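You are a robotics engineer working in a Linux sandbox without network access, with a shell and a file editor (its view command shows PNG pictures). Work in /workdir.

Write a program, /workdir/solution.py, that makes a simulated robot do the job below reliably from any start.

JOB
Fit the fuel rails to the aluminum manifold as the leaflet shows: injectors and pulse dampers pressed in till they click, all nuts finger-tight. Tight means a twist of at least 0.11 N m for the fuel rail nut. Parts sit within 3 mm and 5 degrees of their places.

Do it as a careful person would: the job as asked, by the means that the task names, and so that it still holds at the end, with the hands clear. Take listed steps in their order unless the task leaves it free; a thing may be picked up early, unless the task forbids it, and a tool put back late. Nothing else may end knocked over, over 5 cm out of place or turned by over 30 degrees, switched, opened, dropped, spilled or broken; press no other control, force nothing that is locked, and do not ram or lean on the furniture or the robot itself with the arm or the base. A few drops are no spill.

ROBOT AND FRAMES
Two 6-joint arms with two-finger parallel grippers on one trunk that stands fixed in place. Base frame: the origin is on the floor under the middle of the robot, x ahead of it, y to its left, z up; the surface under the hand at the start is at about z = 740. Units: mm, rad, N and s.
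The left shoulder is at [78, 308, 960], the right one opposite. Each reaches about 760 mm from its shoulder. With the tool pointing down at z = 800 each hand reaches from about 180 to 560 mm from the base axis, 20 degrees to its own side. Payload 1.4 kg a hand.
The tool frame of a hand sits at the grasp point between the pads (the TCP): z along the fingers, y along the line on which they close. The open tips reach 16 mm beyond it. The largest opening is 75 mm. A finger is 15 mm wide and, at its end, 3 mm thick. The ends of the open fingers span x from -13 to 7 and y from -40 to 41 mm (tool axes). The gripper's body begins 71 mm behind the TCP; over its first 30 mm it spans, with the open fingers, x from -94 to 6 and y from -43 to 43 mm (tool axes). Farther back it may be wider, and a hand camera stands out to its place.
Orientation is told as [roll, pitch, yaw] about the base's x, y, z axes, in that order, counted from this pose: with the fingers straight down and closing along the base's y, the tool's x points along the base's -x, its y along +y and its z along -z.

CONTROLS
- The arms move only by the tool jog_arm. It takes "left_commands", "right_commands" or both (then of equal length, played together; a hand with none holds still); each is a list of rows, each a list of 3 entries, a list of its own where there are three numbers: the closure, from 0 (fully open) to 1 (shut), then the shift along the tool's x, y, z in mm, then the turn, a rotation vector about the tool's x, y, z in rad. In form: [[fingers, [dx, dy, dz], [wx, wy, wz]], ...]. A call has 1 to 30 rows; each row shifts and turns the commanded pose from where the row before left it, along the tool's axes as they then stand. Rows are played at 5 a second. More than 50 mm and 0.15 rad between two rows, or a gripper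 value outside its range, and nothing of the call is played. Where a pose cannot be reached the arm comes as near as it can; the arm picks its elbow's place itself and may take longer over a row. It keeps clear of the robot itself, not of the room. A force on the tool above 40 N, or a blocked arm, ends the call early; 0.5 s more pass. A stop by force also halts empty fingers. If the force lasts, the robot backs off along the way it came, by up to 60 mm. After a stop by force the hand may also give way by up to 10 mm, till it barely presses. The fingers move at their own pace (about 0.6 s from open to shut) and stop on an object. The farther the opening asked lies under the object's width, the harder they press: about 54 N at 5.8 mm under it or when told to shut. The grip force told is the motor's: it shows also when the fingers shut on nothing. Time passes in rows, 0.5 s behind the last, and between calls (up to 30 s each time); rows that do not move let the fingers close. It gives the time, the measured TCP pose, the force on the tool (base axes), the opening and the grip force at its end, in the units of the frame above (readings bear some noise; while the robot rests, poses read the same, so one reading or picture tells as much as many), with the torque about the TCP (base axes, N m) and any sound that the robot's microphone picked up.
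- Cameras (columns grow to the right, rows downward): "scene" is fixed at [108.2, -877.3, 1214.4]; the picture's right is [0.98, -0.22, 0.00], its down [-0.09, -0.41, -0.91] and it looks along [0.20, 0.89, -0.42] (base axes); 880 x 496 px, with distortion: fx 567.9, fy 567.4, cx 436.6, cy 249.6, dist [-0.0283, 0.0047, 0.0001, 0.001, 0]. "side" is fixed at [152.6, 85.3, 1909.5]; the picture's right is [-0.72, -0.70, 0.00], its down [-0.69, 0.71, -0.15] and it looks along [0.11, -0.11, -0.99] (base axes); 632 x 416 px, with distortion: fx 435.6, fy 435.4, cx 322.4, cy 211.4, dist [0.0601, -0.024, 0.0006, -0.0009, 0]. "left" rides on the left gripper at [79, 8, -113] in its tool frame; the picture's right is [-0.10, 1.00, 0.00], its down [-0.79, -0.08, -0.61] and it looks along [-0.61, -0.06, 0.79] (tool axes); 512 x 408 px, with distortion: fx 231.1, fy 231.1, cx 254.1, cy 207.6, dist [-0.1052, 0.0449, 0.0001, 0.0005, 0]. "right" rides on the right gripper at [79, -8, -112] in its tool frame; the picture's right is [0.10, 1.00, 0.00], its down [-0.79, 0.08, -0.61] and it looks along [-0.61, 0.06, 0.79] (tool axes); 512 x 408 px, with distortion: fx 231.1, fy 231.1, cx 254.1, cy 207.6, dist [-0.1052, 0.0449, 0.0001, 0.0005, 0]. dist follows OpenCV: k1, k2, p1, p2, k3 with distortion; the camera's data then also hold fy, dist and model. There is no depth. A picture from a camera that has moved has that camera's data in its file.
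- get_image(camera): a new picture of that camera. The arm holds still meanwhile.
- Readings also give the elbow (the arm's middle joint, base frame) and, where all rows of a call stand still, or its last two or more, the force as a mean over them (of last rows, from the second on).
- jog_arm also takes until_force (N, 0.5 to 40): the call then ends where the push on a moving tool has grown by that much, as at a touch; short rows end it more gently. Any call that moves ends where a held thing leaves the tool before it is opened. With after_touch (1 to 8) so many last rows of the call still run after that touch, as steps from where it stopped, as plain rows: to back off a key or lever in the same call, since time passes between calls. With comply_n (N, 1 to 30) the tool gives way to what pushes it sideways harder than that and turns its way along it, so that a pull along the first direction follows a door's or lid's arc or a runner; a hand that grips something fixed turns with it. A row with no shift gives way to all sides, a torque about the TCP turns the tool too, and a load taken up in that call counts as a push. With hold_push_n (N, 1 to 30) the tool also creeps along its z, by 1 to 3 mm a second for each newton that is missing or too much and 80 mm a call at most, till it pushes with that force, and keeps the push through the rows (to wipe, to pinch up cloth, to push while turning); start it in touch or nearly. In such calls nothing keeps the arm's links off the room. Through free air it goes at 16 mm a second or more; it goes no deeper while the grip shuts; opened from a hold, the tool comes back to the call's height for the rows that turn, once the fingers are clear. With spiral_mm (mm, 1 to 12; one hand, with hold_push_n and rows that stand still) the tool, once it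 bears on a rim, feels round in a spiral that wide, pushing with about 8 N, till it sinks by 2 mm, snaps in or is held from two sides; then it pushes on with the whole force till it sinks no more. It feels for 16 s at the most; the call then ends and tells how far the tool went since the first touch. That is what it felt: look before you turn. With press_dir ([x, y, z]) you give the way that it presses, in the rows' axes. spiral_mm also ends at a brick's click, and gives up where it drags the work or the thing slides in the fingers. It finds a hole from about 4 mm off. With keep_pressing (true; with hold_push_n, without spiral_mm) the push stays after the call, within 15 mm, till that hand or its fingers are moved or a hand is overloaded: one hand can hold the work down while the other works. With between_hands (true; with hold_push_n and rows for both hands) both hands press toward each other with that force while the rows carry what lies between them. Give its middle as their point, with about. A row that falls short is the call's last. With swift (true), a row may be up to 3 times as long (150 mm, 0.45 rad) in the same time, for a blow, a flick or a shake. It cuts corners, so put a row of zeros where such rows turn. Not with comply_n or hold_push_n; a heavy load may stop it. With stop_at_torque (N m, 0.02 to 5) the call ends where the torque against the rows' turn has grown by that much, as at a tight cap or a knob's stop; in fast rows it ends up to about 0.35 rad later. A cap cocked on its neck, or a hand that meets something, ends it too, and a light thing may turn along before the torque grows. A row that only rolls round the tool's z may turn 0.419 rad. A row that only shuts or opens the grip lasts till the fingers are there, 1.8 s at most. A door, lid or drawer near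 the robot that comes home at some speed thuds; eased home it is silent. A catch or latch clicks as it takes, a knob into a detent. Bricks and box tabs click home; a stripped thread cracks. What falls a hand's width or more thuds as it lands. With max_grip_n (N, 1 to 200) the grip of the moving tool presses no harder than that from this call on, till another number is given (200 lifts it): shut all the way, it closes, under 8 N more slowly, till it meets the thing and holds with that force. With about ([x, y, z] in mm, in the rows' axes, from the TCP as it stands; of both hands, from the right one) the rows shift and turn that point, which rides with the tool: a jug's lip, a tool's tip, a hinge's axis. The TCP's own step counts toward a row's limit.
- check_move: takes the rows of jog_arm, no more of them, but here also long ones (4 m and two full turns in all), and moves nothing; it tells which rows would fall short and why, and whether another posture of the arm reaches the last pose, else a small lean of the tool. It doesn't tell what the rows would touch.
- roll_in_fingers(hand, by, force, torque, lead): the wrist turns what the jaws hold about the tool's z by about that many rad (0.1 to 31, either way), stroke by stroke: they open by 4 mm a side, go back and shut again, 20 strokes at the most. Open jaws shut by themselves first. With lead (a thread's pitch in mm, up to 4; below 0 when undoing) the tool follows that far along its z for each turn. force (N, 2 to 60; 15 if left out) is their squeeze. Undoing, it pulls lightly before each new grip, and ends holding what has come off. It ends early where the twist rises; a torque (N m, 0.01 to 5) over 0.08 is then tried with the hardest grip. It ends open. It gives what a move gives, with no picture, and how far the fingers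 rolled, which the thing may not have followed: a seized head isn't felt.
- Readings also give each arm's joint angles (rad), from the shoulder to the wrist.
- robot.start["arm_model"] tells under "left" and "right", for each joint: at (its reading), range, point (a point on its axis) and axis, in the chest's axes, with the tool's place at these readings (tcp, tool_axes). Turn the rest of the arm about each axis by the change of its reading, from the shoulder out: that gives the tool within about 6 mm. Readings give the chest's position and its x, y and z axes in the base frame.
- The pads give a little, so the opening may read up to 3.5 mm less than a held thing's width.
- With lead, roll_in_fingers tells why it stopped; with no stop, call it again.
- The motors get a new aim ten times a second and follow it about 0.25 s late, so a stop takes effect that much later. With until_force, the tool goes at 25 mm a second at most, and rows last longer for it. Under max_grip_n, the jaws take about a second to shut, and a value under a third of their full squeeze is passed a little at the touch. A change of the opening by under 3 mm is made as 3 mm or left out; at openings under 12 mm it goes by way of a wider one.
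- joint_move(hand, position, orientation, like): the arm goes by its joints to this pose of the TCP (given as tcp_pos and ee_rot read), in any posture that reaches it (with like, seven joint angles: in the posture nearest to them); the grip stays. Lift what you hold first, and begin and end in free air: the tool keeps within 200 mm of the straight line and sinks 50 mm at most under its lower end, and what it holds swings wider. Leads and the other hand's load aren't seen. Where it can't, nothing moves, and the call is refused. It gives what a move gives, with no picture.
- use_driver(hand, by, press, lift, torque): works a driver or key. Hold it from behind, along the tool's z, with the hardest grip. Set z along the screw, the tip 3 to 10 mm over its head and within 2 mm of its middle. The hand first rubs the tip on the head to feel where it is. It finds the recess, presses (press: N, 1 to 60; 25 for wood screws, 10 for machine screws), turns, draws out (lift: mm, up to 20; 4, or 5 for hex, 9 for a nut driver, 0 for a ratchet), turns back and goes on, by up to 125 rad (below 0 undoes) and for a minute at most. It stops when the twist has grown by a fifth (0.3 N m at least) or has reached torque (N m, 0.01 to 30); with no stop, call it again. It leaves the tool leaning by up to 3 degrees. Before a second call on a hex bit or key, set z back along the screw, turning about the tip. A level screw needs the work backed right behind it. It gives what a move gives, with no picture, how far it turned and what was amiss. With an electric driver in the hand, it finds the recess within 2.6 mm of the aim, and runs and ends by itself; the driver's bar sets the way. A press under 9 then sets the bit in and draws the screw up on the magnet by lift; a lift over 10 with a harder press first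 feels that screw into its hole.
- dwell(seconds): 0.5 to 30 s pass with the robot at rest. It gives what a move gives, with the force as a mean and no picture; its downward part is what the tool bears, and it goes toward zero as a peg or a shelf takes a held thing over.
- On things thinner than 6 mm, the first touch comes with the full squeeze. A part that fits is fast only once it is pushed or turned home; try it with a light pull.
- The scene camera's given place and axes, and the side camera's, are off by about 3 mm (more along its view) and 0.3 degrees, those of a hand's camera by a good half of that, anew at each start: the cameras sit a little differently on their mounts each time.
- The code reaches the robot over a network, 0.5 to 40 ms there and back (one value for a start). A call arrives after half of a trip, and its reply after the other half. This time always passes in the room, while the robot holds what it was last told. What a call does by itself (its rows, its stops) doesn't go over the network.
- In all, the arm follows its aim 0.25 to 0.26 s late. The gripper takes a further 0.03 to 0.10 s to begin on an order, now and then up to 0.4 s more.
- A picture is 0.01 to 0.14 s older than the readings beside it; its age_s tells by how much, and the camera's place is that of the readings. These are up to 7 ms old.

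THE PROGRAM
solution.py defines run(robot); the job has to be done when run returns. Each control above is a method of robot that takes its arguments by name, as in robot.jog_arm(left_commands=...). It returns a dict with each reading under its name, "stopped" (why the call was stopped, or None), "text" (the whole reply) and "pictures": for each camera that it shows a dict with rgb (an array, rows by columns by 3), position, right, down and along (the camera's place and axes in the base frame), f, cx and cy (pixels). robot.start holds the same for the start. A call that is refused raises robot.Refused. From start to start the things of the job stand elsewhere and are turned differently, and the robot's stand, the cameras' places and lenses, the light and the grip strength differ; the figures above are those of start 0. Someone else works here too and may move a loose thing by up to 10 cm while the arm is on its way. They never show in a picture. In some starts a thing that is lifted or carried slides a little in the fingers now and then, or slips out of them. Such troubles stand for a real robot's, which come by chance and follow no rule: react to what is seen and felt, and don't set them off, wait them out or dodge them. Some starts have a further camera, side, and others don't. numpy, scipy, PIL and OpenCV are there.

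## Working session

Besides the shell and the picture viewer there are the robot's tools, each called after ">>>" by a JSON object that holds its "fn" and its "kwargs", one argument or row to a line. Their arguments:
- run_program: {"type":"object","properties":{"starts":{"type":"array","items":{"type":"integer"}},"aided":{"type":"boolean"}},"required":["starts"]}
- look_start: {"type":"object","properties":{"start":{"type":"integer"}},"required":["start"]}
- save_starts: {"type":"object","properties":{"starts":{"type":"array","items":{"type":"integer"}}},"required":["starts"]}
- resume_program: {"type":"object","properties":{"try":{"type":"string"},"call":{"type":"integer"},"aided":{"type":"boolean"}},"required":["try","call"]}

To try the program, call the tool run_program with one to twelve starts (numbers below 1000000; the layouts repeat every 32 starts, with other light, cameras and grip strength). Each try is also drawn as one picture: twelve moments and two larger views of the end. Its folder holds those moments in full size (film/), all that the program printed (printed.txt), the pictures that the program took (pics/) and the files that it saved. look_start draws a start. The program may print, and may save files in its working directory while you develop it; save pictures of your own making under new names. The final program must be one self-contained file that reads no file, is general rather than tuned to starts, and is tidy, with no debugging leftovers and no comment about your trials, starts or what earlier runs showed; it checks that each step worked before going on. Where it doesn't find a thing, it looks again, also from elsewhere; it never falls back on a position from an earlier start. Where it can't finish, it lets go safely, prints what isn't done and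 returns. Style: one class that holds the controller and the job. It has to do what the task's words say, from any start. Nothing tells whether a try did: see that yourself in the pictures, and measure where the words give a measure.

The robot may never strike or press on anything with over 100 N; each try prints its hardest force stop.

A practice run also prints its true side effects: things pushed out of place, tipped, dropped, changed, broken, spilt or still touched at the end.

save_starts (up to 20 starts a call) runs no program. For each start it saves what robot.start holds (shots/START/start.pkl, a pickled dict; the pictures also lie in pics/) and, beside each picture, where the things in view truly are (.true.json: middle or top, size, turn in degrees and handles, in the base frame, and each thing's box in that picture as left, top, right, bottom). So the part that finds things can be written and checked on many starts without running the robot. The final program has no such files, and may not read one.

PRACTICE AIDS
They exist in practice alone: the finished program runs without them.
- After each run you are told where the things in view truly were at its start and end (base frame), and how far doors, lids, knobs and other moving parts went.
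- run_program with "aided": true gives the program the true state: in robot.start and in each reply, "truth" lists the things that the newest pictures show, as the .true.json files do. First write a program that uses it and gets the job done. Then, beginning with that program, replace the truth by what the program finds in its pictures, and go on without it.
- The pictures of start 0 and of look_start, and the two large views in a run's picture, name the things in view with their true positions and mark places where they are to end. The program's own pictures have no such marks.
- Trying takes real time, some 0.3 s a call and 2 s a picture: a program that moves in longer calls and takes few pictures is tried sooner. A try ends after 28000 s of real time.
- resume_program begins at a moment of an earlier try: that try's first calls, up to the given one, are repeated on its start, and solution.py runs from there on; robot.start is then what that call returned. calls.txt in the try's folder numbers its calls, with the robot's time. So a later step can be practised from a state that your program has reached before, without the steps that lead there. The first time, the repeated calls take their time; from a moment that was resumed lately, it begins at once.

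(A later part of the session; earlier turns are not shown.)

```bash
cd /workdir; cat src/d_parts.py src/f_plan.py src/h_hand.py src/z_dev.py
```

```text
# ---------------------------------------------------------------------------
# The things of the job, each with its z axis up as it is fitted and its origin at its foot
# ---------------------------------------------------------------------------

PLATE_TOP, BOSS_TOP, PORT_TOP, POST_TOP, STUD_TOP = 8.0, 29.6, 53.9, 60.2, 109.1
BORES = [(x, y) for x in (66, -66) for y in (-90, 0, 90)]
STUDS = [(x, y) for x in (90, -90) for y in (-45, 45)]
ALONG_X = turn(Y * np.pi / 2)


def mark(radius, height, x=0.0, y=0.0):
    """The dark mouth of a round hole."""
    return rod("hole", radius, height - 0.1, height + 0.05, shift(x, y, 0))


def manifold_shape():
    solids = [slab("alloy", 84, 146, 0, PLATE_TOP, 14), slab("alloy", 42, 128, PORT_TOP - 7, PORT_TOP, 14)]
    for x, y in BORES:
        port = shift(20 * np.sign(x), y, 0)
        solids += [slab("alloy", 18.5, 32, PLATE_TOP, PORT_TOP - 7, 10, port),
                   slab("hole", 14.7, 27.8, PORT_TOP - 0.1, PORT_TOP + 0.05, 9.6, port),
                   rod("alloy", 12.8, PLATE_TOP, BOSS_TOP, shift(x, y, 0)), mark(7.3, BOSS_TOP, x, y)]
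    for x, y in STUDS:
        at = shift(x, y, 0)
        solids += [rod("alloy", 15, 0, PLATE_TOP, at), lathe("alloy", [(PLATE_TOP, 12), (20, 8.9)], at),
                   rod("alloy", 8.9, PLATE_TOP, POST_TOP, at), rod("black", 3.4, POST_TOP, STUD_TOP - 13.7, at),
                   lathe("black", [(STUD_TOP - 13.7, 3.72), (STUD_TOP - 1.5, 3.72), (STUD_TOP, 2.2)], at),
                   mark(4.13, PLATE_TOP, 66 * np.sign(x), 132 * np.sign(y))]
    return body(solids, 3)


MANIFOLD = manifold_shape()
LEAFLET_LEAN = 0.53
LEAFLET = body([slab("paper", 0.5, 210, 0, 297, place=shift(0, 0, 9) @ turn(LEAFLET_LEAN * Y))], 6)


def wedge(half_width):
    """The room that the leaflet and its stand take, from the foot of its face back."""
    return body([solid("paper", [(x, y, z) for y in (-half_width, half_width)
                                 for x, z in ((-6, 0), (148, 268), (170, 268), (170, 0))])], 999)


def injector_shape():
    plug = [(x, y, z) for x in (6, 20.7) for y in (-6.1, 6.1) for z in (37, 48.6)]
    return body([lathe("black", [(0, 3.7), (3.2, 5.8), (14.4, 5.8)]),
                 lathe("seal", [(6.4, 5.8), (7.2, 6.9), (9.1, 6.9), (9.9, 5.8)]),
                 rod("steel", 9.3, 14.4, 17.2), rod("steel", 8.2, 17.2, 25.4),
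                 lathe("teal", [(25.4, 8.2), (48.5, 8.2), (49.5, 7.2)]), rod("teal", 5.2, 49.5, 56),
                 lathe("black", [(55.9, 6.0), (56.8, 6.9), (58.8, 6.9), (59.7, 6.0)]),
                 lathe("teal", [(59.7, 6.4), (62, 6.4), (64, 4.5)]), solid("teal", plug)], 1.5)


def spacer_shape():
    return body([lathe("black", [(0, 7.1), (0.6, 7.6), (36.4, 7.6), (37, 7.1)]),
                 mark(4.2, 37), rod("hole", 4.2, -0.05, 0.1)], 1.5)


def rail_shape():
    axis = shift(0, 0, 22.7) @ ALONG_X
    solids = [rod("red", 8.25, -107.7, 132.2, axis), rod("red", 8.6, 28, 41.8, shift(118, 0, 0)),
              rod("steel", 3.0, -128.5, -107.7, axis, 12)]
    solids += [lathe("red", [(0, 9.2), (1.2, 10.1), (14, 10.1), (17, 7)], shift(x, 0, 0)) for x in (-90, 0, 90)]
    for x in (-45, 45):
        eye, root = rod("red", 10.8, 28.3, 30.9, shift(x, -24, 0)), slab("red", 10.8, 1, 28.3, 30.9, 0, shift(x, -2, 0))
        solids += [solid("red", np.vstack([eye.corners, root.corners])), mark(4.4, 30.9, x, -24)]
    return body(solids, 2.5)


def nut_shape(sides=6, radius=7.55):
    return body([lathe("brass", [(0, 8.1), (1.3, 8.1), (3.2, 6.5)]),
                 lathe("brass", [(1, radius), (10, radius), (10.8, radius - 0.8)], sides=sides),
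                 mark(3.3, 10.8), rod("hole", 3.3, -0.05, 0.1)], 1.0)


def damper_shape():
    return body([lathe("brass", [(0, 3), (1.3, 4.1), (9.9, 4.1)]),
                 lathe("brass", [(9.9, 12.7), (11.2, 15), (17.5, 15.2), (23.9, 14.8), (27, 12.2)])], 1.5)


def inside_pad(points):
    """How far inside the outline of a finger's face these points lie, in the tool's axes."""
    x, z = points[..., 0], points[..., 2]
    return np.minimum.reduce([FINGER[0, 0] - z, FINGER[0, 1] - x, z + 60,
                              0.8 * (x - np.interp(-z, -FINGER[:, 0], FINGER[:, 2]))])


def grasps_of(shape, lines, leans, give=0.45):
    """Tool poses in a part's axes that pinch it well, with their widths and demerits.

    Each line is a frame whose y is a way to close through its origin; the tool leans about that y.
    """
    found = []
    for line, lean, bite in itertools.product(lines, np.radians(leans), ((-2, 0, 2), (0, 0, 7), (1, 0, 11))):
        T = line @ spin(1, lean) @ FINGERS_DOWN @ shift(np.negative(bite))
        points = apply(inverse(T), shape.points[shape.paints != PAINT["hole"]])
        depth = inside_pad(points)
        if depth.max() < 3 or points[np.abs(points[:, 1]) < 45, 2].min() < -55:
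            continue
        faces, contacts = [], []
        for way in (-1, 1):
            out = way * points[:, 1]
            faces.append(out[depth > -1.2].max())
            contacts.append(np.flatnonzero((depth > 0) & (out > faces[-1] - give)))
        if min(map(len, contacts)) < 1:
            continue
        spots = [points[rows][:, ::2] for rows in contacts]
        lengths = [np.hypot(*np.ptp(s, axis=0)) for s in spots]
        hold = min(depth[rows].max() for rows in contacts)
        askew = np.maximum(spots[0].min(0), spots[1].min(0)) - np.minimum(spots[0].max(0), spots[1].max(0))
        if hold > 2.4 and askew.max() < 0.3 and sum(faces) < 45:
            found.append((T @ shift(0, (faces[1] - faces[0]) / 2, 0), sum(faces),
                          2 / hold + 4 / (min(lengths) + 2) + 0.002 * np.hypot(*spots[0].mean(0) - [0, 6]) ** 2))
    return [np.array(column) for column in zip(*found)]


def kind_of(name, count, shape, paint, rests, area, grasps, balls, twins=(np.eye(4),)):
    """A kind of part. Rests are the ways in its own axes that may point up as it lies; twins leave it alike."""
    painted = body([s for s in shape.solids if s.paint == PAINT[paint]], 99)
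    points = np.random.default_rng(0).uniform(painted.corners.min(0), painted.corners.max(0), (6000, 3))
    depth = clearance(points, [(painted, np.eye(4))])
    return Record(name=name, count=count, shape=shape, paint=paint, area=area, round=len(twins) > 1,
                  rests=unit(np.array(rests)[:, :3]), tolls=np.array(rests)[:, 3],
                  spots=points[(depth < -0.5) & (depth > -2)][:90], grasps=grasps[0], widths=grasps[1],
                  demerits=grasps[2], balls=np.array(balls, float), twins=np.array(twins))


SPINS = spin(2, np.radians(np.arange(0, 360, 15)))
LEANS = sorted({way * lean for lean in (0, 12, 24, 33, 40, 45, 50, 57, 66, 78, 90) for way in (-1, 1)})
ALL_ROUND = sorted({half + lean for lean in LEANS for half in (0, 180)} - {270})


def part_kinds():
    injector, spacer, rail, nut, damper = injector_shape(), spacer_shape(), rail_shape(), nut_shape(), damper_shape()
    tube = [shift(x, 0, 22.7) @ spin(0, np.radians(tilt)) @ half for x in (-68, -20, 0, 20, 68)
            for tilt in range(-48, 49, 8) for half in SPINS[::12]]
    return {kind.name: kind for kind in [
        kind_of("injector", 6, injector, "teal", [(-0.16, 1, -0.02, 0), (-0.16, -1, -0.02, 0)], 550,
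                grasps_of(injector, [shift(0, 0, z) @ T for z in (30, 42.8) for T in SPINS], LEANS),
                [(0, 0, z, 8) for z in range(8, 60, 8)] + [(14, 0, 43, 8)]),
        kind_of("spacer", 4, spacer, "black", [(0, 0, 1, 0), (1, 0, 0, 5)], 300,
                grasps_of(spacer, [shift(0, 0, z) for z in (18.5, 28)], LEANS),
                [(0, 0, z, 7.6) for z in (7.6, 15, 22, 29.4)], [*SPINS, *(turn(np.pi * X, 18.5 * Z) @ SPINS)]),
        kind_of("rail", 2, rail, "red", [(0, 0, 1, 0)], 3000, grasps_of(rail, tube, (-40, -28, -14, 0, 14, 28, 40)),
                [(x, 0, 22.7, 9) for x in range(-122, 130, 13)] + [(x, 0, 10, 10) for x in (-90, 0, 90)]
                + [(x, -26, 29.6, 9) for x in (-45, 45)] + [(118, 0, 34, 9)]),
        kind_of("nut", 4, nut, "brass", [(0, 0, 1, 0), (0, 0, -1, 0), (1, 0, 0.14, 2)], 150,
                grasps_of(nut_shape(24, 7.1), [shift(0, 0, z) for z in (3.5, 7.3, 9.5)], ALL_ROUND, 1.1),
                [(0, 0, 5.4, 8)], SPINS),
        kind_of("damper", 2, damper, "brass", [(0, 0, 1, 2), (0, 0, -1, 0), (1, 0, 0, 3)], 600, grasps_of(damper, [shift(0, 0, 17.5)], ALL_ROUND),
                [(0, 0, 17, 15), (0, 0, 4, 4)], SPINS)]}


def board(half_x, half_y, height, usual, holes):
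    """A wooden tray with its holes (x, y, radius), and its usual place beside the manifold."""
    shape = body([slab("wood", half_x, half_y, 0, height, 4), *[mark(r, height, x, y) for x, y, r in holes]], 3)
    return Record(shape=shape, half=np.array([half_x, half_y]), height=height, usual=usual, holes=np.array(holes))


RACK = board(89, 70, 22.4, (-16, 292), [(x, y, 7.6) for x in (-58, 0, 58) for y in (-31, 31)])
TRAY = board(95, 97.5, 16, (-16, -300), [(x, y, 8.7) for x in (62, 7.5) for y in (60.5, 8)]
             + [(x, -54, 5.5) for x in (65.5, 1.5)])
COLLAR = 14.4
RAIL_FOOT = POST_TOP + 37 - 28.3


def seats():
    """Where each part belongs, in the manifold's axes, and how far it has to be lowered into its place."""
    rails = [shift(66, 0, RAIL_FOOT) @ spin(2, np.pi / 2), shift(-66, 0, RAIL_FOOT) @ spin(2, -np.pi / 2)]
    places = {"injector": ([shift(x, y, BOSS_TOP - COLLAR) @ spin(2, -np.pi / 2) for x, y in BORES], COLLAR),
              "spacer": ([shift(x, y, POST_TOP) for x, y in STUDS], STUD_TOP - POST_TOP),
              "rail": (rails, 12.0),
              "nut": ([shift(x, y, STUD_TOP - 2) for x, y in STUDS], 2.0),
              "damper": ([T @ shift(118, 0, 41.8 - 9.9) for T in rails], 9.9)}
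    return {name: [Record(place=T, depth=depth, part=None) for T in poses] for name, (poses, depth) in places.items()}


# ---------------------------------------------------------------------------
# Planning: the cheapest chain of grasps and set-downs that takes a part to its seat
# ---------------------------------------------------------------------------

PLAY = 9.0       # how much wider than the part the fingers stand as they come and go
STAND_OFF = 30.0  # how far back along the fingers they come from
HOVER = 12.0     # how high a part hangs over the mouth of its place


def site(T, depth=0.0, toll=0.0, anchor=None):
    """A pose in which a part can be taken or left."""
    return Record(pose=T, depth=depth, toll=toll, anchor=anchor)


def strain(angles):
    """The demerit of postures near a joint's limit or with the elbow nearly straight."""
    return 1.5 * np.exp(-np.maximum(slack(angles), 0) / 0.06) + 2 * np.maximum(-0.6 - angles[..., 2], 0)


def approach_poses(tools, depth):
    """For each grasping tool pose: itself, the stand-off behind it, and two on its way up."""
    rises = np.zeros((2, len(tools), 4, 4))
    rises[..., 2, 3] = np.multiply.outer([0.5, 1.0], depth + HOVER + 4)
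    return np.stack([tools, tools @ shift(0, 0, -STAND_OFF), *(tools + rises)])


def possible_holds(arms, kind, sites, grasps):
    """All ways of holding the part at each site that an arm can reach with the hand above the bench."""
    poses = (np.array([s.pose for s in sites])[:, None] @ kind.twins).reshape(-1, 4, 4)
    ups = poses[:, 2, :3]
    slope = 0.78 if kind.name == "rail" else 0.02 if kind.round else 0.3
    slope = np.where(np.isin(np.arange(len(poses)) // len(kind.twins), (0, 1)), max(slope, 0.14), slope)
    rows, grasp = np.nonzero((ups @ grasps[:, :3, 2].T < -0.38) & (np.abs(ups @ grasps[:, :3, 1].T) < slope[:, None]))
    tools = poses[rows] @ grasps[grasp]
    edge = HAND_BALLS[np.abs(HAND_BALLS[:, 0] + 20) > 10]
    above = (tools[:, 2, ::2] @ edge[:, :3:2].T - edge[:, 3]).min(1) + tools[:, 2, 3] > BENCH + 0.5
    rows, grasp, tools = rows[above], grasp[above], tools[above]
    found = []
    for index, arm in enumerate(arms):
        angles = readings_for(arm, tools, sag=False)
        able = slack(angles) > 0
        found.append((rows[able], grasp[able], np.full(able.sum(), index), strain(angles[able])))
    rows, grasp, arm, cost = map(np.concatenate, zip(*found))
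    return Record(poses=poses, rows=rows, site=rows // len(kind.twins), grasp=grasp, arm=arm, cost=cost)


def plan_moves(arms, kind, sites, scene, held=None):
    """The cheapest way from sites[0] to sites[1], as a cost and a list of holds that take and leave in turn.

    With held, an arm's index and its present grasp, the way begins in that hand instead.
    """
    grasps, widths, demerits = kind.grasps, kind.widths, kind.demerits
    if held:
        grasps, widths, demerits = np.r_[grasps, [held[1]]], np.r_[widths, held[2]], np.r_[demerits, 0]
    h = possible_holds(arms, kind, sites, grasps)
    hold, depth = h.grasp * len(arms) + h.arm, np.array([s.depth for s in sites])[h.site]
    cost = h.cost + 1.5 + demerits[h.grasp] + np.array([s.toll for s in sites])[h.site] / 2
    present = (len(grasps) - 1) * len(arms) + held[0] if held else None
    if held:
        cost[(h.site == 0) | ((h.grasp == len(grasps) - 1) & (hold != present))] = np.inf
    checked = np.isinf(cost)

    def distances(source, allowed, first_hold=None):
        to_site, to_hold = np.full(len(sites), np.inf), np.full(len(grasps) * len(arms), np.inf)
        if first_hold is None:
            to_site[source] = 0
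        else:
            to_hold[first_hold] = 0
        for _ in range(5):
            np.minimum.at(to_hold, hold, np.where(allowed, to_site[h.site] + cost, np.inf))
            np.minimum.at(to_site, h.site, to_hold[hold] + cost)
        return to_site, to_hold

    while True:
        (out_site, out_hold), (back_site, back_hold) = distances(0, h.site != 1, present), distances(1, h.site != 0)
        if np.isinf(out_site[1]):
            return np.inf, []
        taking, leaving = cost + back_hold[hold], cost + back_site[h.site]
        chain = [] if held else [np.argmin(np.where(h.site == 0, taking, np.inf))]
        while len(chain) < 1 or len(chain) % 2 != bool(held) or h.site[chain[-1]] != 1:
            if len(chain) % 2 != bool(held):
                chain.append(np.argmin(np.where(hold == (hold[chain[-1]] if chain else present), leaving, np.inf)))
            else:
                chain.append(np.argmin(np.where(h.site == h.site[chain[-1]], taking, np.inf)))
        if checked[chain].all():
            return out_site[1], [Record(arm=arms[h.arm[k]], site=sites[h.site[k]], pose=h.poses[h.rows[k]],
                                        grasp=grasps[h.grasp[k]], width=widths[h.grasp[k]]) for k in chain]
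        through = np.where(checked, np.inf, np.minimum(out_site[h.site] + taking, out_hold[hold] + leaving))
        batch = np.union1d(np.argsort(through)[:120], chain)
        batch = batch[~checked[batch]]
        checked[batch] = True
        for index, arm in enumerate(arms):
            rows = batch[h.arm[batch] == index]
            angles = readings_for(arm, approach_poses(h.poses[h.rows[rows]] @ grasps[h.grasp[rows]], depth[rows]))
            able = (slack(angles) > 0).all(0)
            cost[rows[~able]] = np.inf
            rows, angles = rows[able], angles[:, able]
            if len(rows):
                gap = room_for(arm, angles, scene, widths[h.grasp[rows]] + PLAY, horizon=8).min(0)
                least = np.where(hold[rows] == present, -1.5, 0.3)
                cost[rows] += np.where(gap > least, 1.5 * np.exp(-gap / 2), np.inf) + 0.3 * strain(angles[1:]).max(0)

    # ----- Handling -----

    def stations(self, part, goal):
        """The sites where a part can be set down to be taken anew."""
        kind, scene = part.kind, self.scene(without=[part])
        cells = np.array([(x, y, BENCH + 10.0) for x in range(230, 620, 15) for y in range(-540, 541, 15)])
        room = clearance(cells, scene, 90) - kind.shape.radius
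        out = np.linalg.norm(cells[:, None, :2] - [shoulder(side)[:2] for side in SIDES.values()], axis=2)
        merit = np.minimum(room, 45) / 15 - np.abs(out.min(1) - 350) / 80 + 1.5 * (out.max(1) < 560)
        merit = np.where(room > 16, merit, -np.inf)
        sites = []
        for _ in range(3 if kind.name == "rail" else 9):
            if np.isinf(merit.max()):
                break
            spot = cells[merit.argmax()]
            merit[np.linalg.norm(cells - spot, axis=1) < 75] = -np.inf
            for rest, toll in zip(kind.rests, kind.tolls):
                T = resting(kind, rest, BENCH)
                T = shift(*-apply(T, kind.shape.middle)[:2], 0) @ T
                sites += [site(shift(*spot[:2], 0) @ yaw @ T, toll=toll)
                          for yaw in SPINS[:1 if kind.round and abs(rest[2]) > 0.9 else None:2]]
        for T in self.sockets(kind) if kind.name == "injector" else ():
            if clearance(apply(T, [(0, 0, 30)]), scene, 30)[0] > 10:
                sites += [site(T @ yaw, COLLAR, 1.0, RACK) for yaw in SPINS[::2]]
        return sites

    def depth_of(self, part):
        """How far a loose part has to be lifted to be out of the hole that it stands in."""
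        point = apply(part.pose, part.kind.shape.corners)
        point = point[point[:, 2].argmin()]
        return max(max(self.levels_at(point, 0)) - point[2], 0.0)

    def plan(self, part, seat, arm=None):
        """The cost and the holds that bring a part to a seat, from where it lies or from the hand of an arm."""
        sites = [site(part.pose, self.depth_of(part)), site(self.manifold @ seat.place, seat.depth, anchor=seat)]
        held = arm and (int(arm is self.arms[1]), arm.grasp, arm.opening)
        scene = self.scene(without=[part])
        cost, holds = plan_moves(self.arms, part.kind, sites, scene, held)
        if cost > (5 if arm else 9):
            cost, holds = plan_moves(self.arms, part.kind, sites + self.stations(part, seat), scene, held)
        return cost, holds

    def confirm(self, part, view):
        """Refines a resting part's pose from a near picture; gives the small move that it made, or None."""
        kind, scene = part.kind, self.scene(without=[part])
        found = fit([view], kind.shape, part.pose, resting_prior(part.pose), scene, (10, 7, 5, 3, 2, 2), most=300)
        spots = apply(found.pose, kind.spots)
        spots = spots[shown(view, spots, scene)]
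        merit = found.score * showing(view, kind.paint, project(view, spots[None])).mean() if len(spots) > 8 else 0
        old, new = apply(part.pose, kind.shape.middle), apply(found.pose, kind.shape.middle)
        log("   confirm", kind.name, round(merit, 2), new - old)
        DEBUG.append((view, kind, found))
        if merit < 0.4:
            return None
        twist = swing(part.pose[:3, 2], found.pose[:3, 2]) if kind.round else found.pose @ inverse(part.pose)
        yaw = 0 if kind.round and abs(part.pose[2, 2]) > 0.9 else turn_of(twist)[2]
        move = shift(new - old) @ turn(yaw * Z, old)
        part.pose = move @ part.pose
        return move

    def measure_grasp(self, arm, view, doubt=1.0):
        """Finds how the held part sits in the fingers; gives whether it is seen there."""
        kind, tool = arm.held.kind, view.pose @ inverse(true_mount(arm))
        T = tool @ inverse(arm.grasp)
        spread = np.array([2.5 * doubt, 0.7, 2.5 * doubt, 0.03, 0.1 * doubt, 0.03])
        prior = stiffness(spread[:3], spread[3:], tool[:3, :3])
        own = T[:3, 2] if kind.name == "injector" else T[:3, 0] * (kind.name == "rail")
        turns = np.linalg.inv(prior[3:, 3:]) + np.outer(own, own) * (0.1 * doubt) ** 2
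        prior[3:, 3:] = np.linalg.inv(turns)
        prior, best = pivoted(prior, tool[:3, 3] - T[:3, 3]), None
        for attempt in range(8):
            step = self.random.normal(0, 1.5 * spread) * (attempt > 0)
            guess = tool @ shift(step[:3]) @ turn(step[3:]) @ inverse(arm.grasp)
            found = fit([view], kind.shape, guess, prior, self.scene(), (8, 5, 3, 2, 2), mean=T, most=300)
            best = found if best is None or found.score > best.score else best
            if best.score > 0.55:
                break
        change = inverse(arm.grasp) @ inverse(best.pose) @ tool
        log("   grasp", attempt, round(best.score, 2), round(best.count), change[:3, 3], turn_of(change) * 57)
        DEBUG.append((view, kind, best))
        if best.score > 0.3:
            arm.grasp = inverse(best.pose) @ tool
        return best.score > 0.3

    def take(self, part, hold):
        """Picks a part up as planned; gives whether it is in the hand."""
        arm, back = hold.arm, shift(0, 0, -STAND_OFF)
        arm.closure = 1 - (hold.width + PLAY) / WIDEST
        if not self.go(arm, readings_for(arm, hold.pose @ hold.grasp @ back)):
            return False
        view = self.look(arm)
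        move = self.confirm(part, view)
        if move is None:
            part.worth = 0.1
            self.notice(view)
            return False
        target = move @ hold.pose @ hold.grasp
        if not self.settle(arm, target, 1.2, tries=3, via=[target @ shift(0, 0, -0.8 * STAND_OFF)]):
            return False
        miss = (inverse(target) @ self.tool(arm))[:3, 3]
        self.grip(arm, 0)
        log("   shut", round(arm.opening, 1), round(hold.width, 1), miss)
        if not -5 < arm.opening - hold.width < 2.5:
            self.let_go(arm, hold.width)
            return False
        arm.held, arm.grasp = part, hold.grasp @ shift(miss[0], 0, miss[2])
        lifted = shift(0, 0, hold.site.depth + HOVER) @ self.tool(arm)
        return self.glide(arm, lifted) and self.measure_grasp(arm, self.look(arm))

    def let_go(self, arm, width):
        """Opens the fingers and draws them back."""
        if arm.held:
            arm.held.pose, arm.held = self.tool(arm) @ inverse(arm.grasp), None
        tool = self.tool(arm)
        self.grip(arm, width + PLAY)
        return self.glide(arm, tool @ shift(0, 0, -STAND_OFF))

    def anchor_seen(self, view, anchor):
        """How the picture shows the manifold or the board that a site belongs to moved from its listed pose."""
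        if anchor is None:
            return np.eye(4)
        shape, T = next(((board.shape, T) for board, T in self.boards if board is anchor), (MANIFOLD, self.manifold))
        scene = [thing for thing in self.scene() if thing[0] is not shape] + self.loads()
        prior = stiffness([4, 4, 2], 0.01 if shape is MANIFOLD else 0.003)
        found = fit([view], shape, T, prior, scene, (8, 5, 3, 2, 2), most=900)
        log("   anchor", round(found.score, 2), round(found.count), difference(found.pose, T) * [1, 1, 1, 57, 57, 57])
        DEBUG.append((view, Record(shape=shape, name="anchor"), found))
        return found.pose @ inverse(T) if found.score > 0.35 and found.count > 25 else None

    def hover(self, hold):
        """Carries the held part to just above its site, and gives the pose there as the hand's camera sees it."""
        arm = hold.arm
        if not self.go(arm, readings_for(arm, shift(0, 0, hold.site.depth + HOVER) @ hold.pose @ arm.grasp)):
            return None
        view = self.look(arm)
        move = self.anchor_seen(view, hold.site.anchor)
        return move @ hold.pose if self.measure_grasp(arm, view) and move is not None else None

    def leave(self, hold):
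        """Sets the held part down at a station."""
        arm, part, place = hold.arm, hold.arm.held, self.hover(hold)
        if place is None:
            return False
        foot = inverse(arm.grasp)[:3, 3]
        if hold.site.depth:
            self.settle(arm, shift(0, 0, hold.site.depth + 2) @ place @ arm.grasp, 0.9, foot)
        self.glide(arm, shift(0, 0, -1.5) @ place @ arm.grasp, speed=0.15)
        log("   down", difference(self.tool(arm) @ inverse(arm.grasp), place) * [1, 1, 1, 57, 57, 57], arm.force)
        self.let_go(arm, hold.width)
        part.pose = place
        return True


import pickle, sys, time, os
DEBUG = []
T0 = time.time()
JOB = [None]
np.set_printoptions(precision=2, suppress=True, linewidth=170)


def log(*words):
    job = JOB[0]
    print("%4.0f #%d" % (job.reply["clock"] if job else 0, getattr(getattr(job, "robot", 0), "calls", 0)), *words, flush=True)


def keep(view):
    view.number = JOB[0].robot.calls
    os.makedirs("views", exist_ok=True)
    slim = {k: x for k, x in vars(view).items() if k not in ("likeness", "own", "arm", "image")}
    slim.update(name=view.arm.name, errors=view.arm.errors.copy(), mount=view.arm.mount, side=view.arm.side,
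                jpg=cv2.imencode(".png", np.clip(view.image + 0.5, 0, 255).astype(np.uint8))[1])
    pickle.dump(slim, open("views/%d.pkl" % view.number, "wb"))
```

```bash
cd /workdir; cat src/c_vision.py src/e_finder.py
```

```text
# ---------------------------------------------------------------------------
# Seeing: bodies are fitted to pictures by their painted outlines
# ---------------------------------------------------------------------------

TINTS = np.log(np.array(list(PAINTS.values())) + 10.0)
GREY = np.full((3, 3), 1 / 3)
TINT_METRIC = GREY / 0.55 ** 2 + (np.eye(3) - GREY) / 0.13 ** 2


def view_of(picture):
    """A picture with its camera; the pose's axes are right, down and along."""
    u, _, v = np.linalg.svd(np.array([picture["right"], picture["down"], picture["along"]], float).T)
    return Record(image=cv2.GaussianBlur(picture["rgb"].astype(np.float32), (0, 0), 0.6),
                  pose=pose(u @ v, picture["position"]), dist=np.array(picture.get("dist", np.zeros(5)), float),
                  focal=np.array([picture["f"], picture.get("fy", picture["f"])]),
                  centre=np.array([picture["cx"], picture["cy"]]), size=np.array(picture["rgb"].shape[1::-1]),
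                  own=[], likeness={}, wood=TINTS[PAINT["wood"]])


def project(view, points):
    """Pixels of points; those behind or far beside the camera land far outside the picture."""
    local = apply(inverse(view.pose), points)
    x, y = np.moveaxis(local[..., :2] / np.maximum(local[..., 2:], 1e-3), -1, 0)
    r = np.minimum(x * x + y * y, 3.0)
    k1, k2, p1, p2, k3 = view.dist
    gain = 1 + r * (k1 + r * (k2 + r * k3))
    xy = np.where(r < 3.0, x * y, 0)
    warped = np.stack([x * gain + 2 * p1 * xy + p2 * (r + 2 * np.minimum(x * x, 3)),
                       y * gain + 2 * p2 * xy + p1 * (r + 2 * np.minimum(y * y, 3))], -1)
    return np.clip(warped * view.focal + view.centre, -2e4, 2e4)


def rays_of(view, pixels):
    K = np.array([[view.focal[0], 0, view.centre[0]], [0, view.focal[1], view.centre[1]], [0, 0, 1]])
    flat = cv2.undistortPointsIter(np.asarray(pixels, float).reshape(-1, 1, 2), K, view.dist, None, None,
                                   (cv2.TERM_CRITERIA_COUNT, 12, 0)).reshape(-1, 2)
    return unit(np.c_[flat, np.ones(len(flat))] @ view.pose[:3, :3].T)


def on_level(view, pixels, height):
    """Where the pixels' rays cross a level plane."""
    rays = rays_of(view, pixels)
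    return view.pose[:3, 3] + rays * (height - view.pose[2, 3]) / np.minimum(rays[:, 2:], -1e-3)


def inside(view, pixels, border=2.0):
    return ((pixels > border) & (pixels < view.size - 1 - border)).all(-1)


def sample(image, pixels):
    pixels = pixels.astype(np.float32)
    return cv2.remap(image, pixels[..., 0], pixels[..., 1], cv2.INTER_LINEAR, borderMode=cv2.BORDER_REPLICATE)


def in_sight(view):
    """What rides with the camera, as part of a scene."""
    return [(shape, view.pose @ T) for shape, T in view.own]


def shown(view, points, scene):
    """Which of these points the view shows, with nothing of the scene before them."""
    rays = points - view.pose[:3, 3]
    depth = cast(view.pose[:3, 3], unit(rays), [*scene, *in_sight(view)])[0]
    return inside(view, project(view, points)) & (depth > np.linalg.norm(rays, axis=1) - 1)


def well_placed(cameras, points):
    """For any array of poses of a hand's camera, which points lie near it, well below it and beside its fingers."""
    local = apply_all(np.linalg.inv(cameras), points)
    x, y = np.moveaxis(local[..., :2] / np.maximum(local[..., 2:], 1e-3), -1, 0)
    distance = np.linalg.norm(local, axis=-1)
    steep = cameras[..., None, 2, 3] - points[:, 2] > 0.62 * distance
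    return (np.abs(x) < 1.0) & (y > -0.78) & (y < np.clip(np.abs(x) - 0.5, -0.12, 0.4)) & (distance < 380) & steep


def outline(view, shape, T, scene=(), most=700):
    """The visible points of a body where its paint meets another, with the colour step expected there."""
    eye = view.pose[:3, 3]
    facing = np.einsum("nkj,nj->nk", shape.normals, apply(inverse(T), eye) - shape.points) > 0
    rows = np.flatnonzero(facing[:, 0] != facing[:, 1])
    rows = rows[inside(view, project(view, apply(T, shape.points[rows])))]
    rows = rows[np.linspace(0, len(rows) - 1, min(len(rows), 3 * most)).astype(int)]
    points = apply(T, shape.points[rows])
    distance = np.linalg.norm(points - eye, axis=1)
    across = np.cross(shape.tangents[rows] @ T[:3, :3].T, unit(points - eye))
    front = distance - 6 / np.maximum(np.linalg.norm(across, axis=1), 0.3)
    outward = unit(across)
    outward *= np.sign((outward * (shape.normals[rows].sum(1) @ T[:3, :3].T)).sum(1))[:, None]
    step = outward * (0.9 * distance / view.focal[0])[:, None]
    depth, paint, owner, _ = cast(eye, unit(np.vstack([points - step, points + step]) - eye),
                                  [(shape, T), *scene, *in_sight(view)])
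    n = len(rows)
    pixels = project(view, points)
    span = np.linalg.norm(project(view, points + 0.1 * shape.tangents[rows] @ T[:3, :3].T) - pixels, axis=1) * 10
    keep = ((owner[:n] == 0) & (paint[:n] == shape.paints[rows]) & (depth[:n] > front)
            & (depth[n:] > front) & (np.abs(TINTS[paint[n:]] - TINTS[paint[:n]]).max(1) > 0.25))
    keep = np.flatnonzero(keep)
    keep = keep[np.linspace(0, len(keep) - 1, min(len(keep), most)).astype(int)]
    expected = TINTS[paint[n:][keep]] - TINTS[paint[:n][keep]]
    filters = expected @ TINT_METRIC
    filters /= (filters * expected).sum(1, keepdims=True)
    return Record(rows=rows[keep], points=shape.points[rows[keep]], outward=outward[keep] @ T[:3, :3],
                  filters=filters, weights=np.minimum(shape.lengths[rows] * span / 2.5, 1.0)[keep])


def find_edges(view, edge, T, reach):
    """For each outline point the nearest strong colour step across it: its offset in pixels and its strength."""
    points = apply(T, edge.points)
    pixels = project(view, points)
    normal = unit(project(view, points + 0.1 * edge.outward @ T[:3, :3].T) - pixels)
    pitch = 0.5 if reach <= 6 else 1.0
    along = np.arange(-reach - 1.5, reach + 1.51, pitch)
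    profile = sample(view.image, pixels[:, None] + normal[:, None] * along[:, None]) + 10
    level = (profile / profile.mean(1, keepdims=True) * edge.filters[:, None]).sum(2)
    width = int(2 / pitch)
    rise = level[:, width:] - level[:, :-width]
    offsets = (along[width:] + along[:-width]) / 2
    left, mid, right = rise[:, :-2], rise[:, 1:-1], rise[:, 2:]
    merit = np.where((mid >= left) & (mid > right), np.minimum(mid, 0.7), 0)
    merit = merit * np.exp(-0.5 * (offsets[1:-1] / (0.75 * reach)) ** 2)
    rows, best = np.arange(len(merit)), merit.argmax(1)
    a, b, c = left[rows, best], mid[rows, best], right[rows, best]
    offset = offsets[1:-1][best] + pitch * np.clip((c - a) / np.maximum(2 * (2 * b - a - c), 1e-6), -0.5, 0.5)
    strength = np.clip((b - 0.1) / 0.25, 0, 1) * (merit[rows, best] > 0)
    return Record(normal=normal, target=pixels + normal * offset[:, None], offset=offset, strength=strength)


def slopes(view, points, normal, centre):
    """How far the points move along their normals, in pixels, as the body is nudged about centre."""
    pixels = project(view, points)
    by_shift = np.stack([((project(view, points + 0.05 * e) - pixels) * normal).sum(1) for e in (X, Y, Z)], 1) * 20
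    return np.c_[by_shift, np.cross(points - centre, by_shift)]


def stiffness(sigma_shift, sigma_turn, axes=np.eye(3)):
    """The information matrix of a pose known to these spreads along and about the given axes."""
    A = np.kron(np.eye(2), axes)
    return A @ np.diag(1 / np.r_[np.ones(3) * sigma_shift, np.ones(3) * sigma_turn] ** 2) @ A.T


def pivoted(prior, lever):
    """The same knowledge of a pose, given about a point that lies at lever from the pose's origin."""
    carry = np.block([[np.eye(3), np.cross(lever, np.eye(3))], [np.zeros((3, 3)), np.eye(3)]])
    return carry.T @ prior @ carry


def fit(views, shape, T, prior, scene=(), reaches=(8, 5, 3, 2), mean=None, most=500):
    """Moves a body from T till its outline lies on the pictures' edges; prior ties it to mean.

    The score is the share of the visible outline that is found within about a pixel.
    """
    mean = T if mean is None else mean
    seen = np.zeros((6, 6))
    for reach in reaches:
        edges = [(view, outline(view, shape, T, scene, most)) for view in views]
        edges = [(view, edge, find_edges(view, edge, T, reach)) for view, edge in edges if len(edge.points) > 3]
        if not edges:
            return Record(pose=T, score=0.0, count=0.0, seen=seen, scores=[])
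        for scale in (reach / 2, reach / 3, reach / 4):
            seen, pull, shares = np.zeros((6, 6)), np.zeros(6), []
            for view, edge, found in edges:
                points = apply(T, edge.points)
                miss = ((found.target - project(view, points)) * found.normal).sum(1)
                J = slopes(view, points, found.normal, T[:3, 3])
                weight = edge.weights * found.strength / (1 + (miss / scale) ** 2) ** 2 / (2 * scale) ** 2
                seen += J.T @ (J * weight[:, None])
                pull += J.T @ (weight * miss)
                shares.append((edge.weights @ (found.strength * np.exp(-0.5 * (miss / 0.9) ** 2)), edge.weights.sum()))
            T = nudged(T, np.linalg.solve(seen + prior, pull - prior @ difference(T, mean)))
    matched, count = np.sum(shares, axis=0)
    return Record(pose=T, score=matched / count, count=count, seen=seen, scores=[m / c for m, c in shares])


# ---------------------------------------------------------------------------
# Finding: patches of a part's colour give guesses, which the outline then tests
# ---------------------------------------------------------------------------

def wood_tint(view):
    """The log colour of the bench, the measure for all other colours of that camera."""
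    tint = np.log(view.image[::3, ::3] + 10)
    red, yellow = tint[..., 0] - tint[..., 1], tint[..., 1] - tint[..., 2]
    wooden = (red > 0.05) & (red < 0.5) & (yellow > 0.2) & (yellow < 0.7) & (tint[..., 0] > 4.4)
    return np.median(tint[wooden], axis=0) if wooden.sum() > 50 else TINTS[PAINT["wood"]]


def likeness(view, paint):
    """For each pixel, from 0 to 1, how well it matches a paint."""
    if paint not in view.likeness:
        tint = np.log(view.image + 10) - view.wood.astype(np.float32)
        red, yellow, light = tint[..., 0] - tint[..., 1], tint[..., 1] - tint[..., 2], tint.mean(2)
        if paint in ("black", "hole"):
            around = cv2.morphologyEx(light, cv2.MORPH_CLOSE, np.ones((55, 55), np.uint8))
            margin = np.minimum((-0.3 - light) / 0.3, (around - light - 0.3) / 0.3)
            if paint == "black":
                warmth = (view.image[..., 0] + 3) / (view.image[..., 2] + 3) / np.exp(view.wood[0] - view.wood[2])
                margin = np.minimum.reduce([margin - 0.7 * np.clip((warmth - 0.6) / 0.25, 0, 1), (1.12 - warmth) / 0.2,
                                            (red + 0.45) / 0.1])
        else:
            margin = {"teal": (-0.45 - red) / 0.3, "red": (red - 0.42) / 0.25,
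                      "brass": np.minimum((yellow - 0.24 + 0.1 * np.minimum(light + 0.5, 0)) / 0.2, (0.45 - red) / 0.1),
                      "paper": np.minimum((-0.25 - red - yellow) / 0.15, (light + 0.05) / 0.2)}[paint]
        view.likeness[paint] = np.clip(0.5 + margin, 0, 1).astype(np.float32)
    return view.likeness[paint]


def mask_known(view, scene):
    """Marks the pixels that show known things other than wood, or what lies off the bench."""
    columns, rows = np.meshgrid(np.arange(0, view.size[0] + 3, 4.0), np.arange(0, view.size[1] + 3, 4.0))
    eye, spots = view.pose[:3, 3], on_level(view, np.c_[columns.ravel(), rows.ravel()] + 1.5, BENCH + 12)
    known = ~on_bench(spots)
    known[~known] = cast(eye, unit(spots[~known] - eye), [*scene, *in_sight(view)])[1] != PAINT["wood"]
    known = np.kron(known.reshape(rows.shape), np.ones((4, 4))).astype(np.uint8)
    view.known = cv2.dilate(known, np.ones((5, 5), np.uint8))[:view.size[1], :view.size[0]] > 0


def patches(view, kind, reach):
    """The patches that have a kind's colour and size and show nothing known, with their middles and some pixels."""
    mask = ((likeness(view, kind.paint) > 0.5) & ~view.known).astype(np.uint8)
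    count, labels, stats, middles = cv2.connectedComponentsWithStats(cv2.morphologyEx(mask, cv2.MORPH_OPEN, np.ones((3, 3))))
    found = []
    for k in range(1, count):
        spot = on_level(view, middles[k], BENCH + 18)[0]
        distance = np.linalg.norm(spot - view.pose[:3, 3])
        area = stats[k, cv2.CC_STAT_AREA] * (distance / view.focal[0]) ** 2
        if distance < reach and 0.35 * kind.area < area < 9 * kind.area:
            pixels = np.argwhere(labels == k)[:, ::-1]
            found.append(Record(middle=middles[k], spot=spot, area=area, scale=view.focal[0] / distance, box=stats[k, :4],
                                pixels=pixels[np.random.default_rng(0).permutation(len(pixels))[:50]]))
    return found


def touches(view, part, patch):
    """Whether a known part accounts for a good share of a patch."""
    pixels = project(view, apply(part.pose, part.kind.shape.points[::7]))
    return (np.linalg.norm(pixels[:, None] - patch.pixels, axis=2).min(0) < 5 * patch.scale).mean() > 0.3


def bench_cells():
    return np.array([(x, y, BENCH + 24.0) for x in range(175, 770, 25) for y in range(-600, 601, 25)])


def on_bench(points):
    return (points[..., 0] > 140) & (points[..., 0] < 860) & (np.abs(points[..., 1]) < 680)


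def resting(kind, rest, level):
    """The pose of a part that rests on a level with this way in its own axes pointing up."""
    T = swing(rest, Z)
    return shift(0, 0, level - apply(T, kind.shape.corners)[:, 2].min()) @ T


def climb(merit, poses, spread, count=80, scales=(1, 0.4, 0.15)):
    """From these poses, random level steps (x, y, heading) towards the highest merit; gives it and its pose."""
    random = np.random.default_rng(0)
    for scale in scales:
        steps = scale * random.normal(0, spread, (count, 3))
        moved = poses[random.integers(len(poses), size=count)]
        moved[:, :3, :3] = spin(2, steps[:, 2])[:, :3, :3] @ moved[:, :3, :3]
        moved[:, :2, 3] += steps[:, :2]
        poses = np.r_[poses, moved]
        marks = merit(poses)
        poses, count = poses[np.argsort(-marks)[:max(5, count // 100)]], min(count, 500)
    return marks.max(), poses[0]


def showing(view, paint, pixels, unknown=0.3):
    return np.where(inside(view, pixels), sample(likeness(view, paint), pixels), unknown)


def contrast(views, paint, inner, outer):
    """A merit of poses: how much better their inner points show a paint than their outer points."""
    points, weights = np.vstack([inner, outer]), np.r_[np.ones(len(inner)), -np.ones(len(outer))] / len(inner)
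    return lambda poses: np.mean([showing(view, paint, project(view, apply_all(poses, points))) @ weights
                                  for view in views], axis=0)


def guesses(view, kind, patch, rests, most=4):
    """These resting poses, turned and shifted so that the part's colour and a patch best cover each other."""
    grain = 1.4 * np.sqrt(kind.area / len(kind.spots)) * patch.scale + 0.5
    evidence = np.where(view.known, np.float32(0.6), likeness(view, kind.paint))
    centre = kind.spots.mean(0)

    def overlap(poses):
        pixels = project(view, apply_all(poses, kind.spots - centre)).astype(np.float32)
        gaps = ((pixels ** 2).sum(2)[..., None] - 2 * pixels @ patch.pixels.T).min(1) + (patch.pixels ** 2).sum(1)
        return np.where(inside(view, pixels), sample(evidence, pixels), 0.6).mean(1) * (1 / (1 + gaps / grain ** 2)).mean(1)

    found = []
    for T in np.array(rests) @ shift(centre):
        T[:2, 3] = 0
        upright = kind.round and abs(T[2, 2]) > 0.9
        poses = shift(on_level(view, patch.middle, T[2, 3])[0] * [1, 1, 0]) @ SPINS[:1 if upright else None] @ T
        marks = overlap(poses)
        spread = np.sqrt(kind.spots.var(0).sum()) * (0.6 if kind.name == "rail" else 0.2)
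        peaks = [k for k in np.argsort(-marks) if marks[k] >= max(marks[k - 1], marks[(k + 1) % len(marks)])]
        found += [climb(overlap, poses[k:k + 1], (spread, spread, 0.15)) for k in peaks[:3]]
    found.sort(key=lambda item: -item[0])
    return [T @ shift(-centre) for mark, T in found[:most] if mark > max(0.3, 0.75 * found[0][0])]


def misfit(view, pixels, scene):
    """How much of the pixels' colours is left over once each paint gets a colour of its own, shaded by its slope."""
    _, paint, _, normal = cast(view.pose[:3, 3], rays_of(view, pixels), [*scene, *in_sight(view)])
    tint = np.log(sample(view.image, pixels[None])[0] + 10) @ np.linalg.cholesky(TINT_METRIC + GREY / 0.2 ** 2)
    left = 0.0
    for index in np.unique(paint):
        rows = paint == index
        usual = (TINTS[index] - TINTS[PAINT["wood"]] + view.wood) @ np.linalg.cholesky(TINT_METRIC + GREY / 0.2 ** 2)
        A = np.vstack([np.c_[np.ones(rows.sum()), normal[rows] - normal[rows].mean(0)], np.eye(4) * 2])
        b = np.vstack([tint[rows] - usual, np.zeros((4, 3))])
        left += np.log1p(((A @ np.linalg.lstsq(A, b, rcond=None)[0] - b) ** 2).sum(1)).sum()
    return left / len(pixels)


def best_rest(view, patch, tries, scene):
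    """Fits each try (a kind and a resting pose) and gives the fit that explains the patch best, or None."""
    fits = []
    for kind, T in tries:
        found = fit([view], kind.shape, T, resting_prior(T), scene, (round(2 + 3 * patch.scale), 4, 3, 2), most=200)
        spots = apply(found.pose, kind.spots)
        visible = shown(view, spots, scene)
        if visible.mean() > 0.25 and found.count > 8:
            found.kind, found.visible = kind, visible.mean()
            found.merit = found.score * showing(view, kind.paint, project(view, spots[None, visible])).mean()
            fits.append(found)
    if not fits:
        return None
    corners = np.vstack([patch.pixels, *[project(view, apply(f.pose, f.kind.shape.corners)) for f in fits]])
    low, high = np.maximum(corners.min(0) - 3, 0), np.minimum(corners.max(0) + 3, view.size - 1)
    step = max(1.0, np.sqrt(np.prod(high - low) / 2500))
    window = np.stack(np.meshgrid(*[np.arange(a, b, step) for a, b in zip(low, high)]), -1).reshape(-1, 2)
    for found in fits:
        found.misfit = misfit(view, window, [(found.kind.shape, found.pose), *scene])
    fits.sort(key=lambda found: found.misfit)
    fits[0].rivals = fits[1:]
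    return fits[0]


def spot_manifold(view):
    """A rough pose of the manifold: where the picture, seen from above, shows a grey top with six dark ports."""
    xs, ys = np.arange(200, 800, 4.0), np.arange(-400, 400, 4.0)
    grid = np.stack([*np.meshgrid(xs, ys, indexing="ij"), np.full((len(xs), len(ys)), BENCH + PORT_TOP)], -1)
    tint = np.log(sample(view.image, project(view, grid)) + 10)
    light, warmth = tint.mean(2), np.clip(tint[..., 0] - tint[..., 2], 0, 0.4)
    patch, found = np.stack(np.meshgrid(*[np.arange(-34, 35) * 4.0] * 2, indexing="ij"), -1), []
    for yaw in np.radians(np.arange(-48, 49, 6)):
        x, y = np.moveaxis(np.abs(patch @ turn(yaw * Z)[:2, :2]), -1, 0)
        top = (x < 41) & (y < 128)
        ports = (np.abs(x - 20) < 14) & ((y < 27) | (np.abs(y - 90) < 27))

        def mean(image, mask):
            return cv2.filter2D(image, -1, (mask / mask.sum()).astype(np.float32))

        spread = np.sqrt(np.maximum(mean(light ** 2, top) - mean(light, top) ** 2, 0) + 0.01)
        marks = (mean(light, top & ~ports) - mean(light, ports)) / (2 * spread) - 1.5 * mean(warmth, top)
        i, j = np.unravel_index(marks.argmax(), marks.shape)
        found.append((marks[i, j], shift(xs[i], ys[j], BENCH) @ turn(yaw * Z)))
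    return max(found, key=lambda item: item[0])[1]


def find_board(views, board, manifold):
    """The pose of a board, by its dark holes; None where it isn't seen."""
    T = manifold @ shift(*board.usual, 0)
    views = sorted(views, key=lambda view: -well_placed(view.pose, apply(T, board.shape.corners)).sum())[:5]
    ring = SPINS[::6, :3, 0]
    inner, outer = (np.vstack([(x, y, board.height) + share * r * ring for x, y, r in board.holes]) for share in (0.5, 1.6))
    mark, T = climb(contrast(views, "hole", inner, outer), T[None], (30, 30, 0.05), 6000, (1, 0.15, 0.08, 0.04))
    found = fit(views, board.shape, T, stiffness([5, 5, 0.01], [1e-4, 1e-4, 0.05]), reaches=(4, 3, 2))
    log("board", round(mark, 2), round(found.score, 2), (inverse(manifold) @ found.pose)[:3, 3], round(heading(found.pose[:3, 0]), 3))
    return levelled(found.pose) if mark > 0.15 else None


def resting_prior(T, across=6.0):
    """What is known of a part that rests: its height and tilt well, its place and heading roughly."""
    return stiffness([across, across, 1.2], [0.025, 0.025, 0.3])


def laid(kind, T):
    """The exact resting pose that is nearest to T, with the same middle."""
    up = T[2, :3]
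    if kind.round:
        T = T @ spin(2, heading(up) if abs(up[2]) < 0.9 else 0.0)
    rest = kind.rests[np.argmax(kind.rests @ T[2, :3])]
    return swing(T[:3, :3] @ rest, Z, apply(T, kind.shape.middle)) @ T


def levelled(T, height=BENCH):
    return shift(T[0, 3], T[1, 3], height) @ turn(heading(T[:3, 0]) * Z)


def refine_arm(arm, manifold, free=(3.0, 3.0, 0.01)):
    """Estimates an arm's errors from its sightings of the manifold; gives each sighting's miss in mm.

    The manifold's x, y and yaw are estimated along, within the spreads that free gives.
    """
    angles, pulls, seen, roots = (np.array([getattr(s, name) for s in arm.sightings])
                                  for name in ("angles", "pull", "seen", "root"))

    def misses(x):
        cameras = true_frames(arm, angles, pulls, x[:-3])[:, 6] @ true_mount(arm, x[:-3])
        here = cameras @ seen
        there = nudged(manifold, np.r_[x[-3:-1], 0, 0, 0, x[-1]])
        turns = Rotation.from_matrix(here[:, :3, :3] @ there[:3, :3].T).as_rotvec()
        return np.c_[here[:, :3, 3] - there[:3, 3], turns]

    spread, mean = np.r_[ARM_SPREAD, free], np.r_[arm.expected, 0, 0, 0]
    spread[24:30] = arm.mount_spread
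    x = np.r_[arm.errors, 0, 0, 0]
    for tolerance in (100, 10, 4, 4):
        miss = np.einsum("nij,nj->ni", roots, misses(x))
        weight = 1 / np.sqrt(1 + (miss ** 2).sum(1, keepdims=True) / tolerance ** 2)
        J = np.array([((np.einsum("nij,nj->ni", roots, misses(x + 1e-3 * step)) - miss) * weight).ravel() * 1e3
                      for step in np.diag(spread)]).T
        x -= spread * np.linalg.solve(J.T @ J + np.eye(len(x)), J.T @ (miss * weight).ravel() + (x - mean) / spread)
    arm.errors = x[:-3]
    return np.linalg.norm(misses(x) * [1, 1, 1, 150, 150, 150], axis=1)
```

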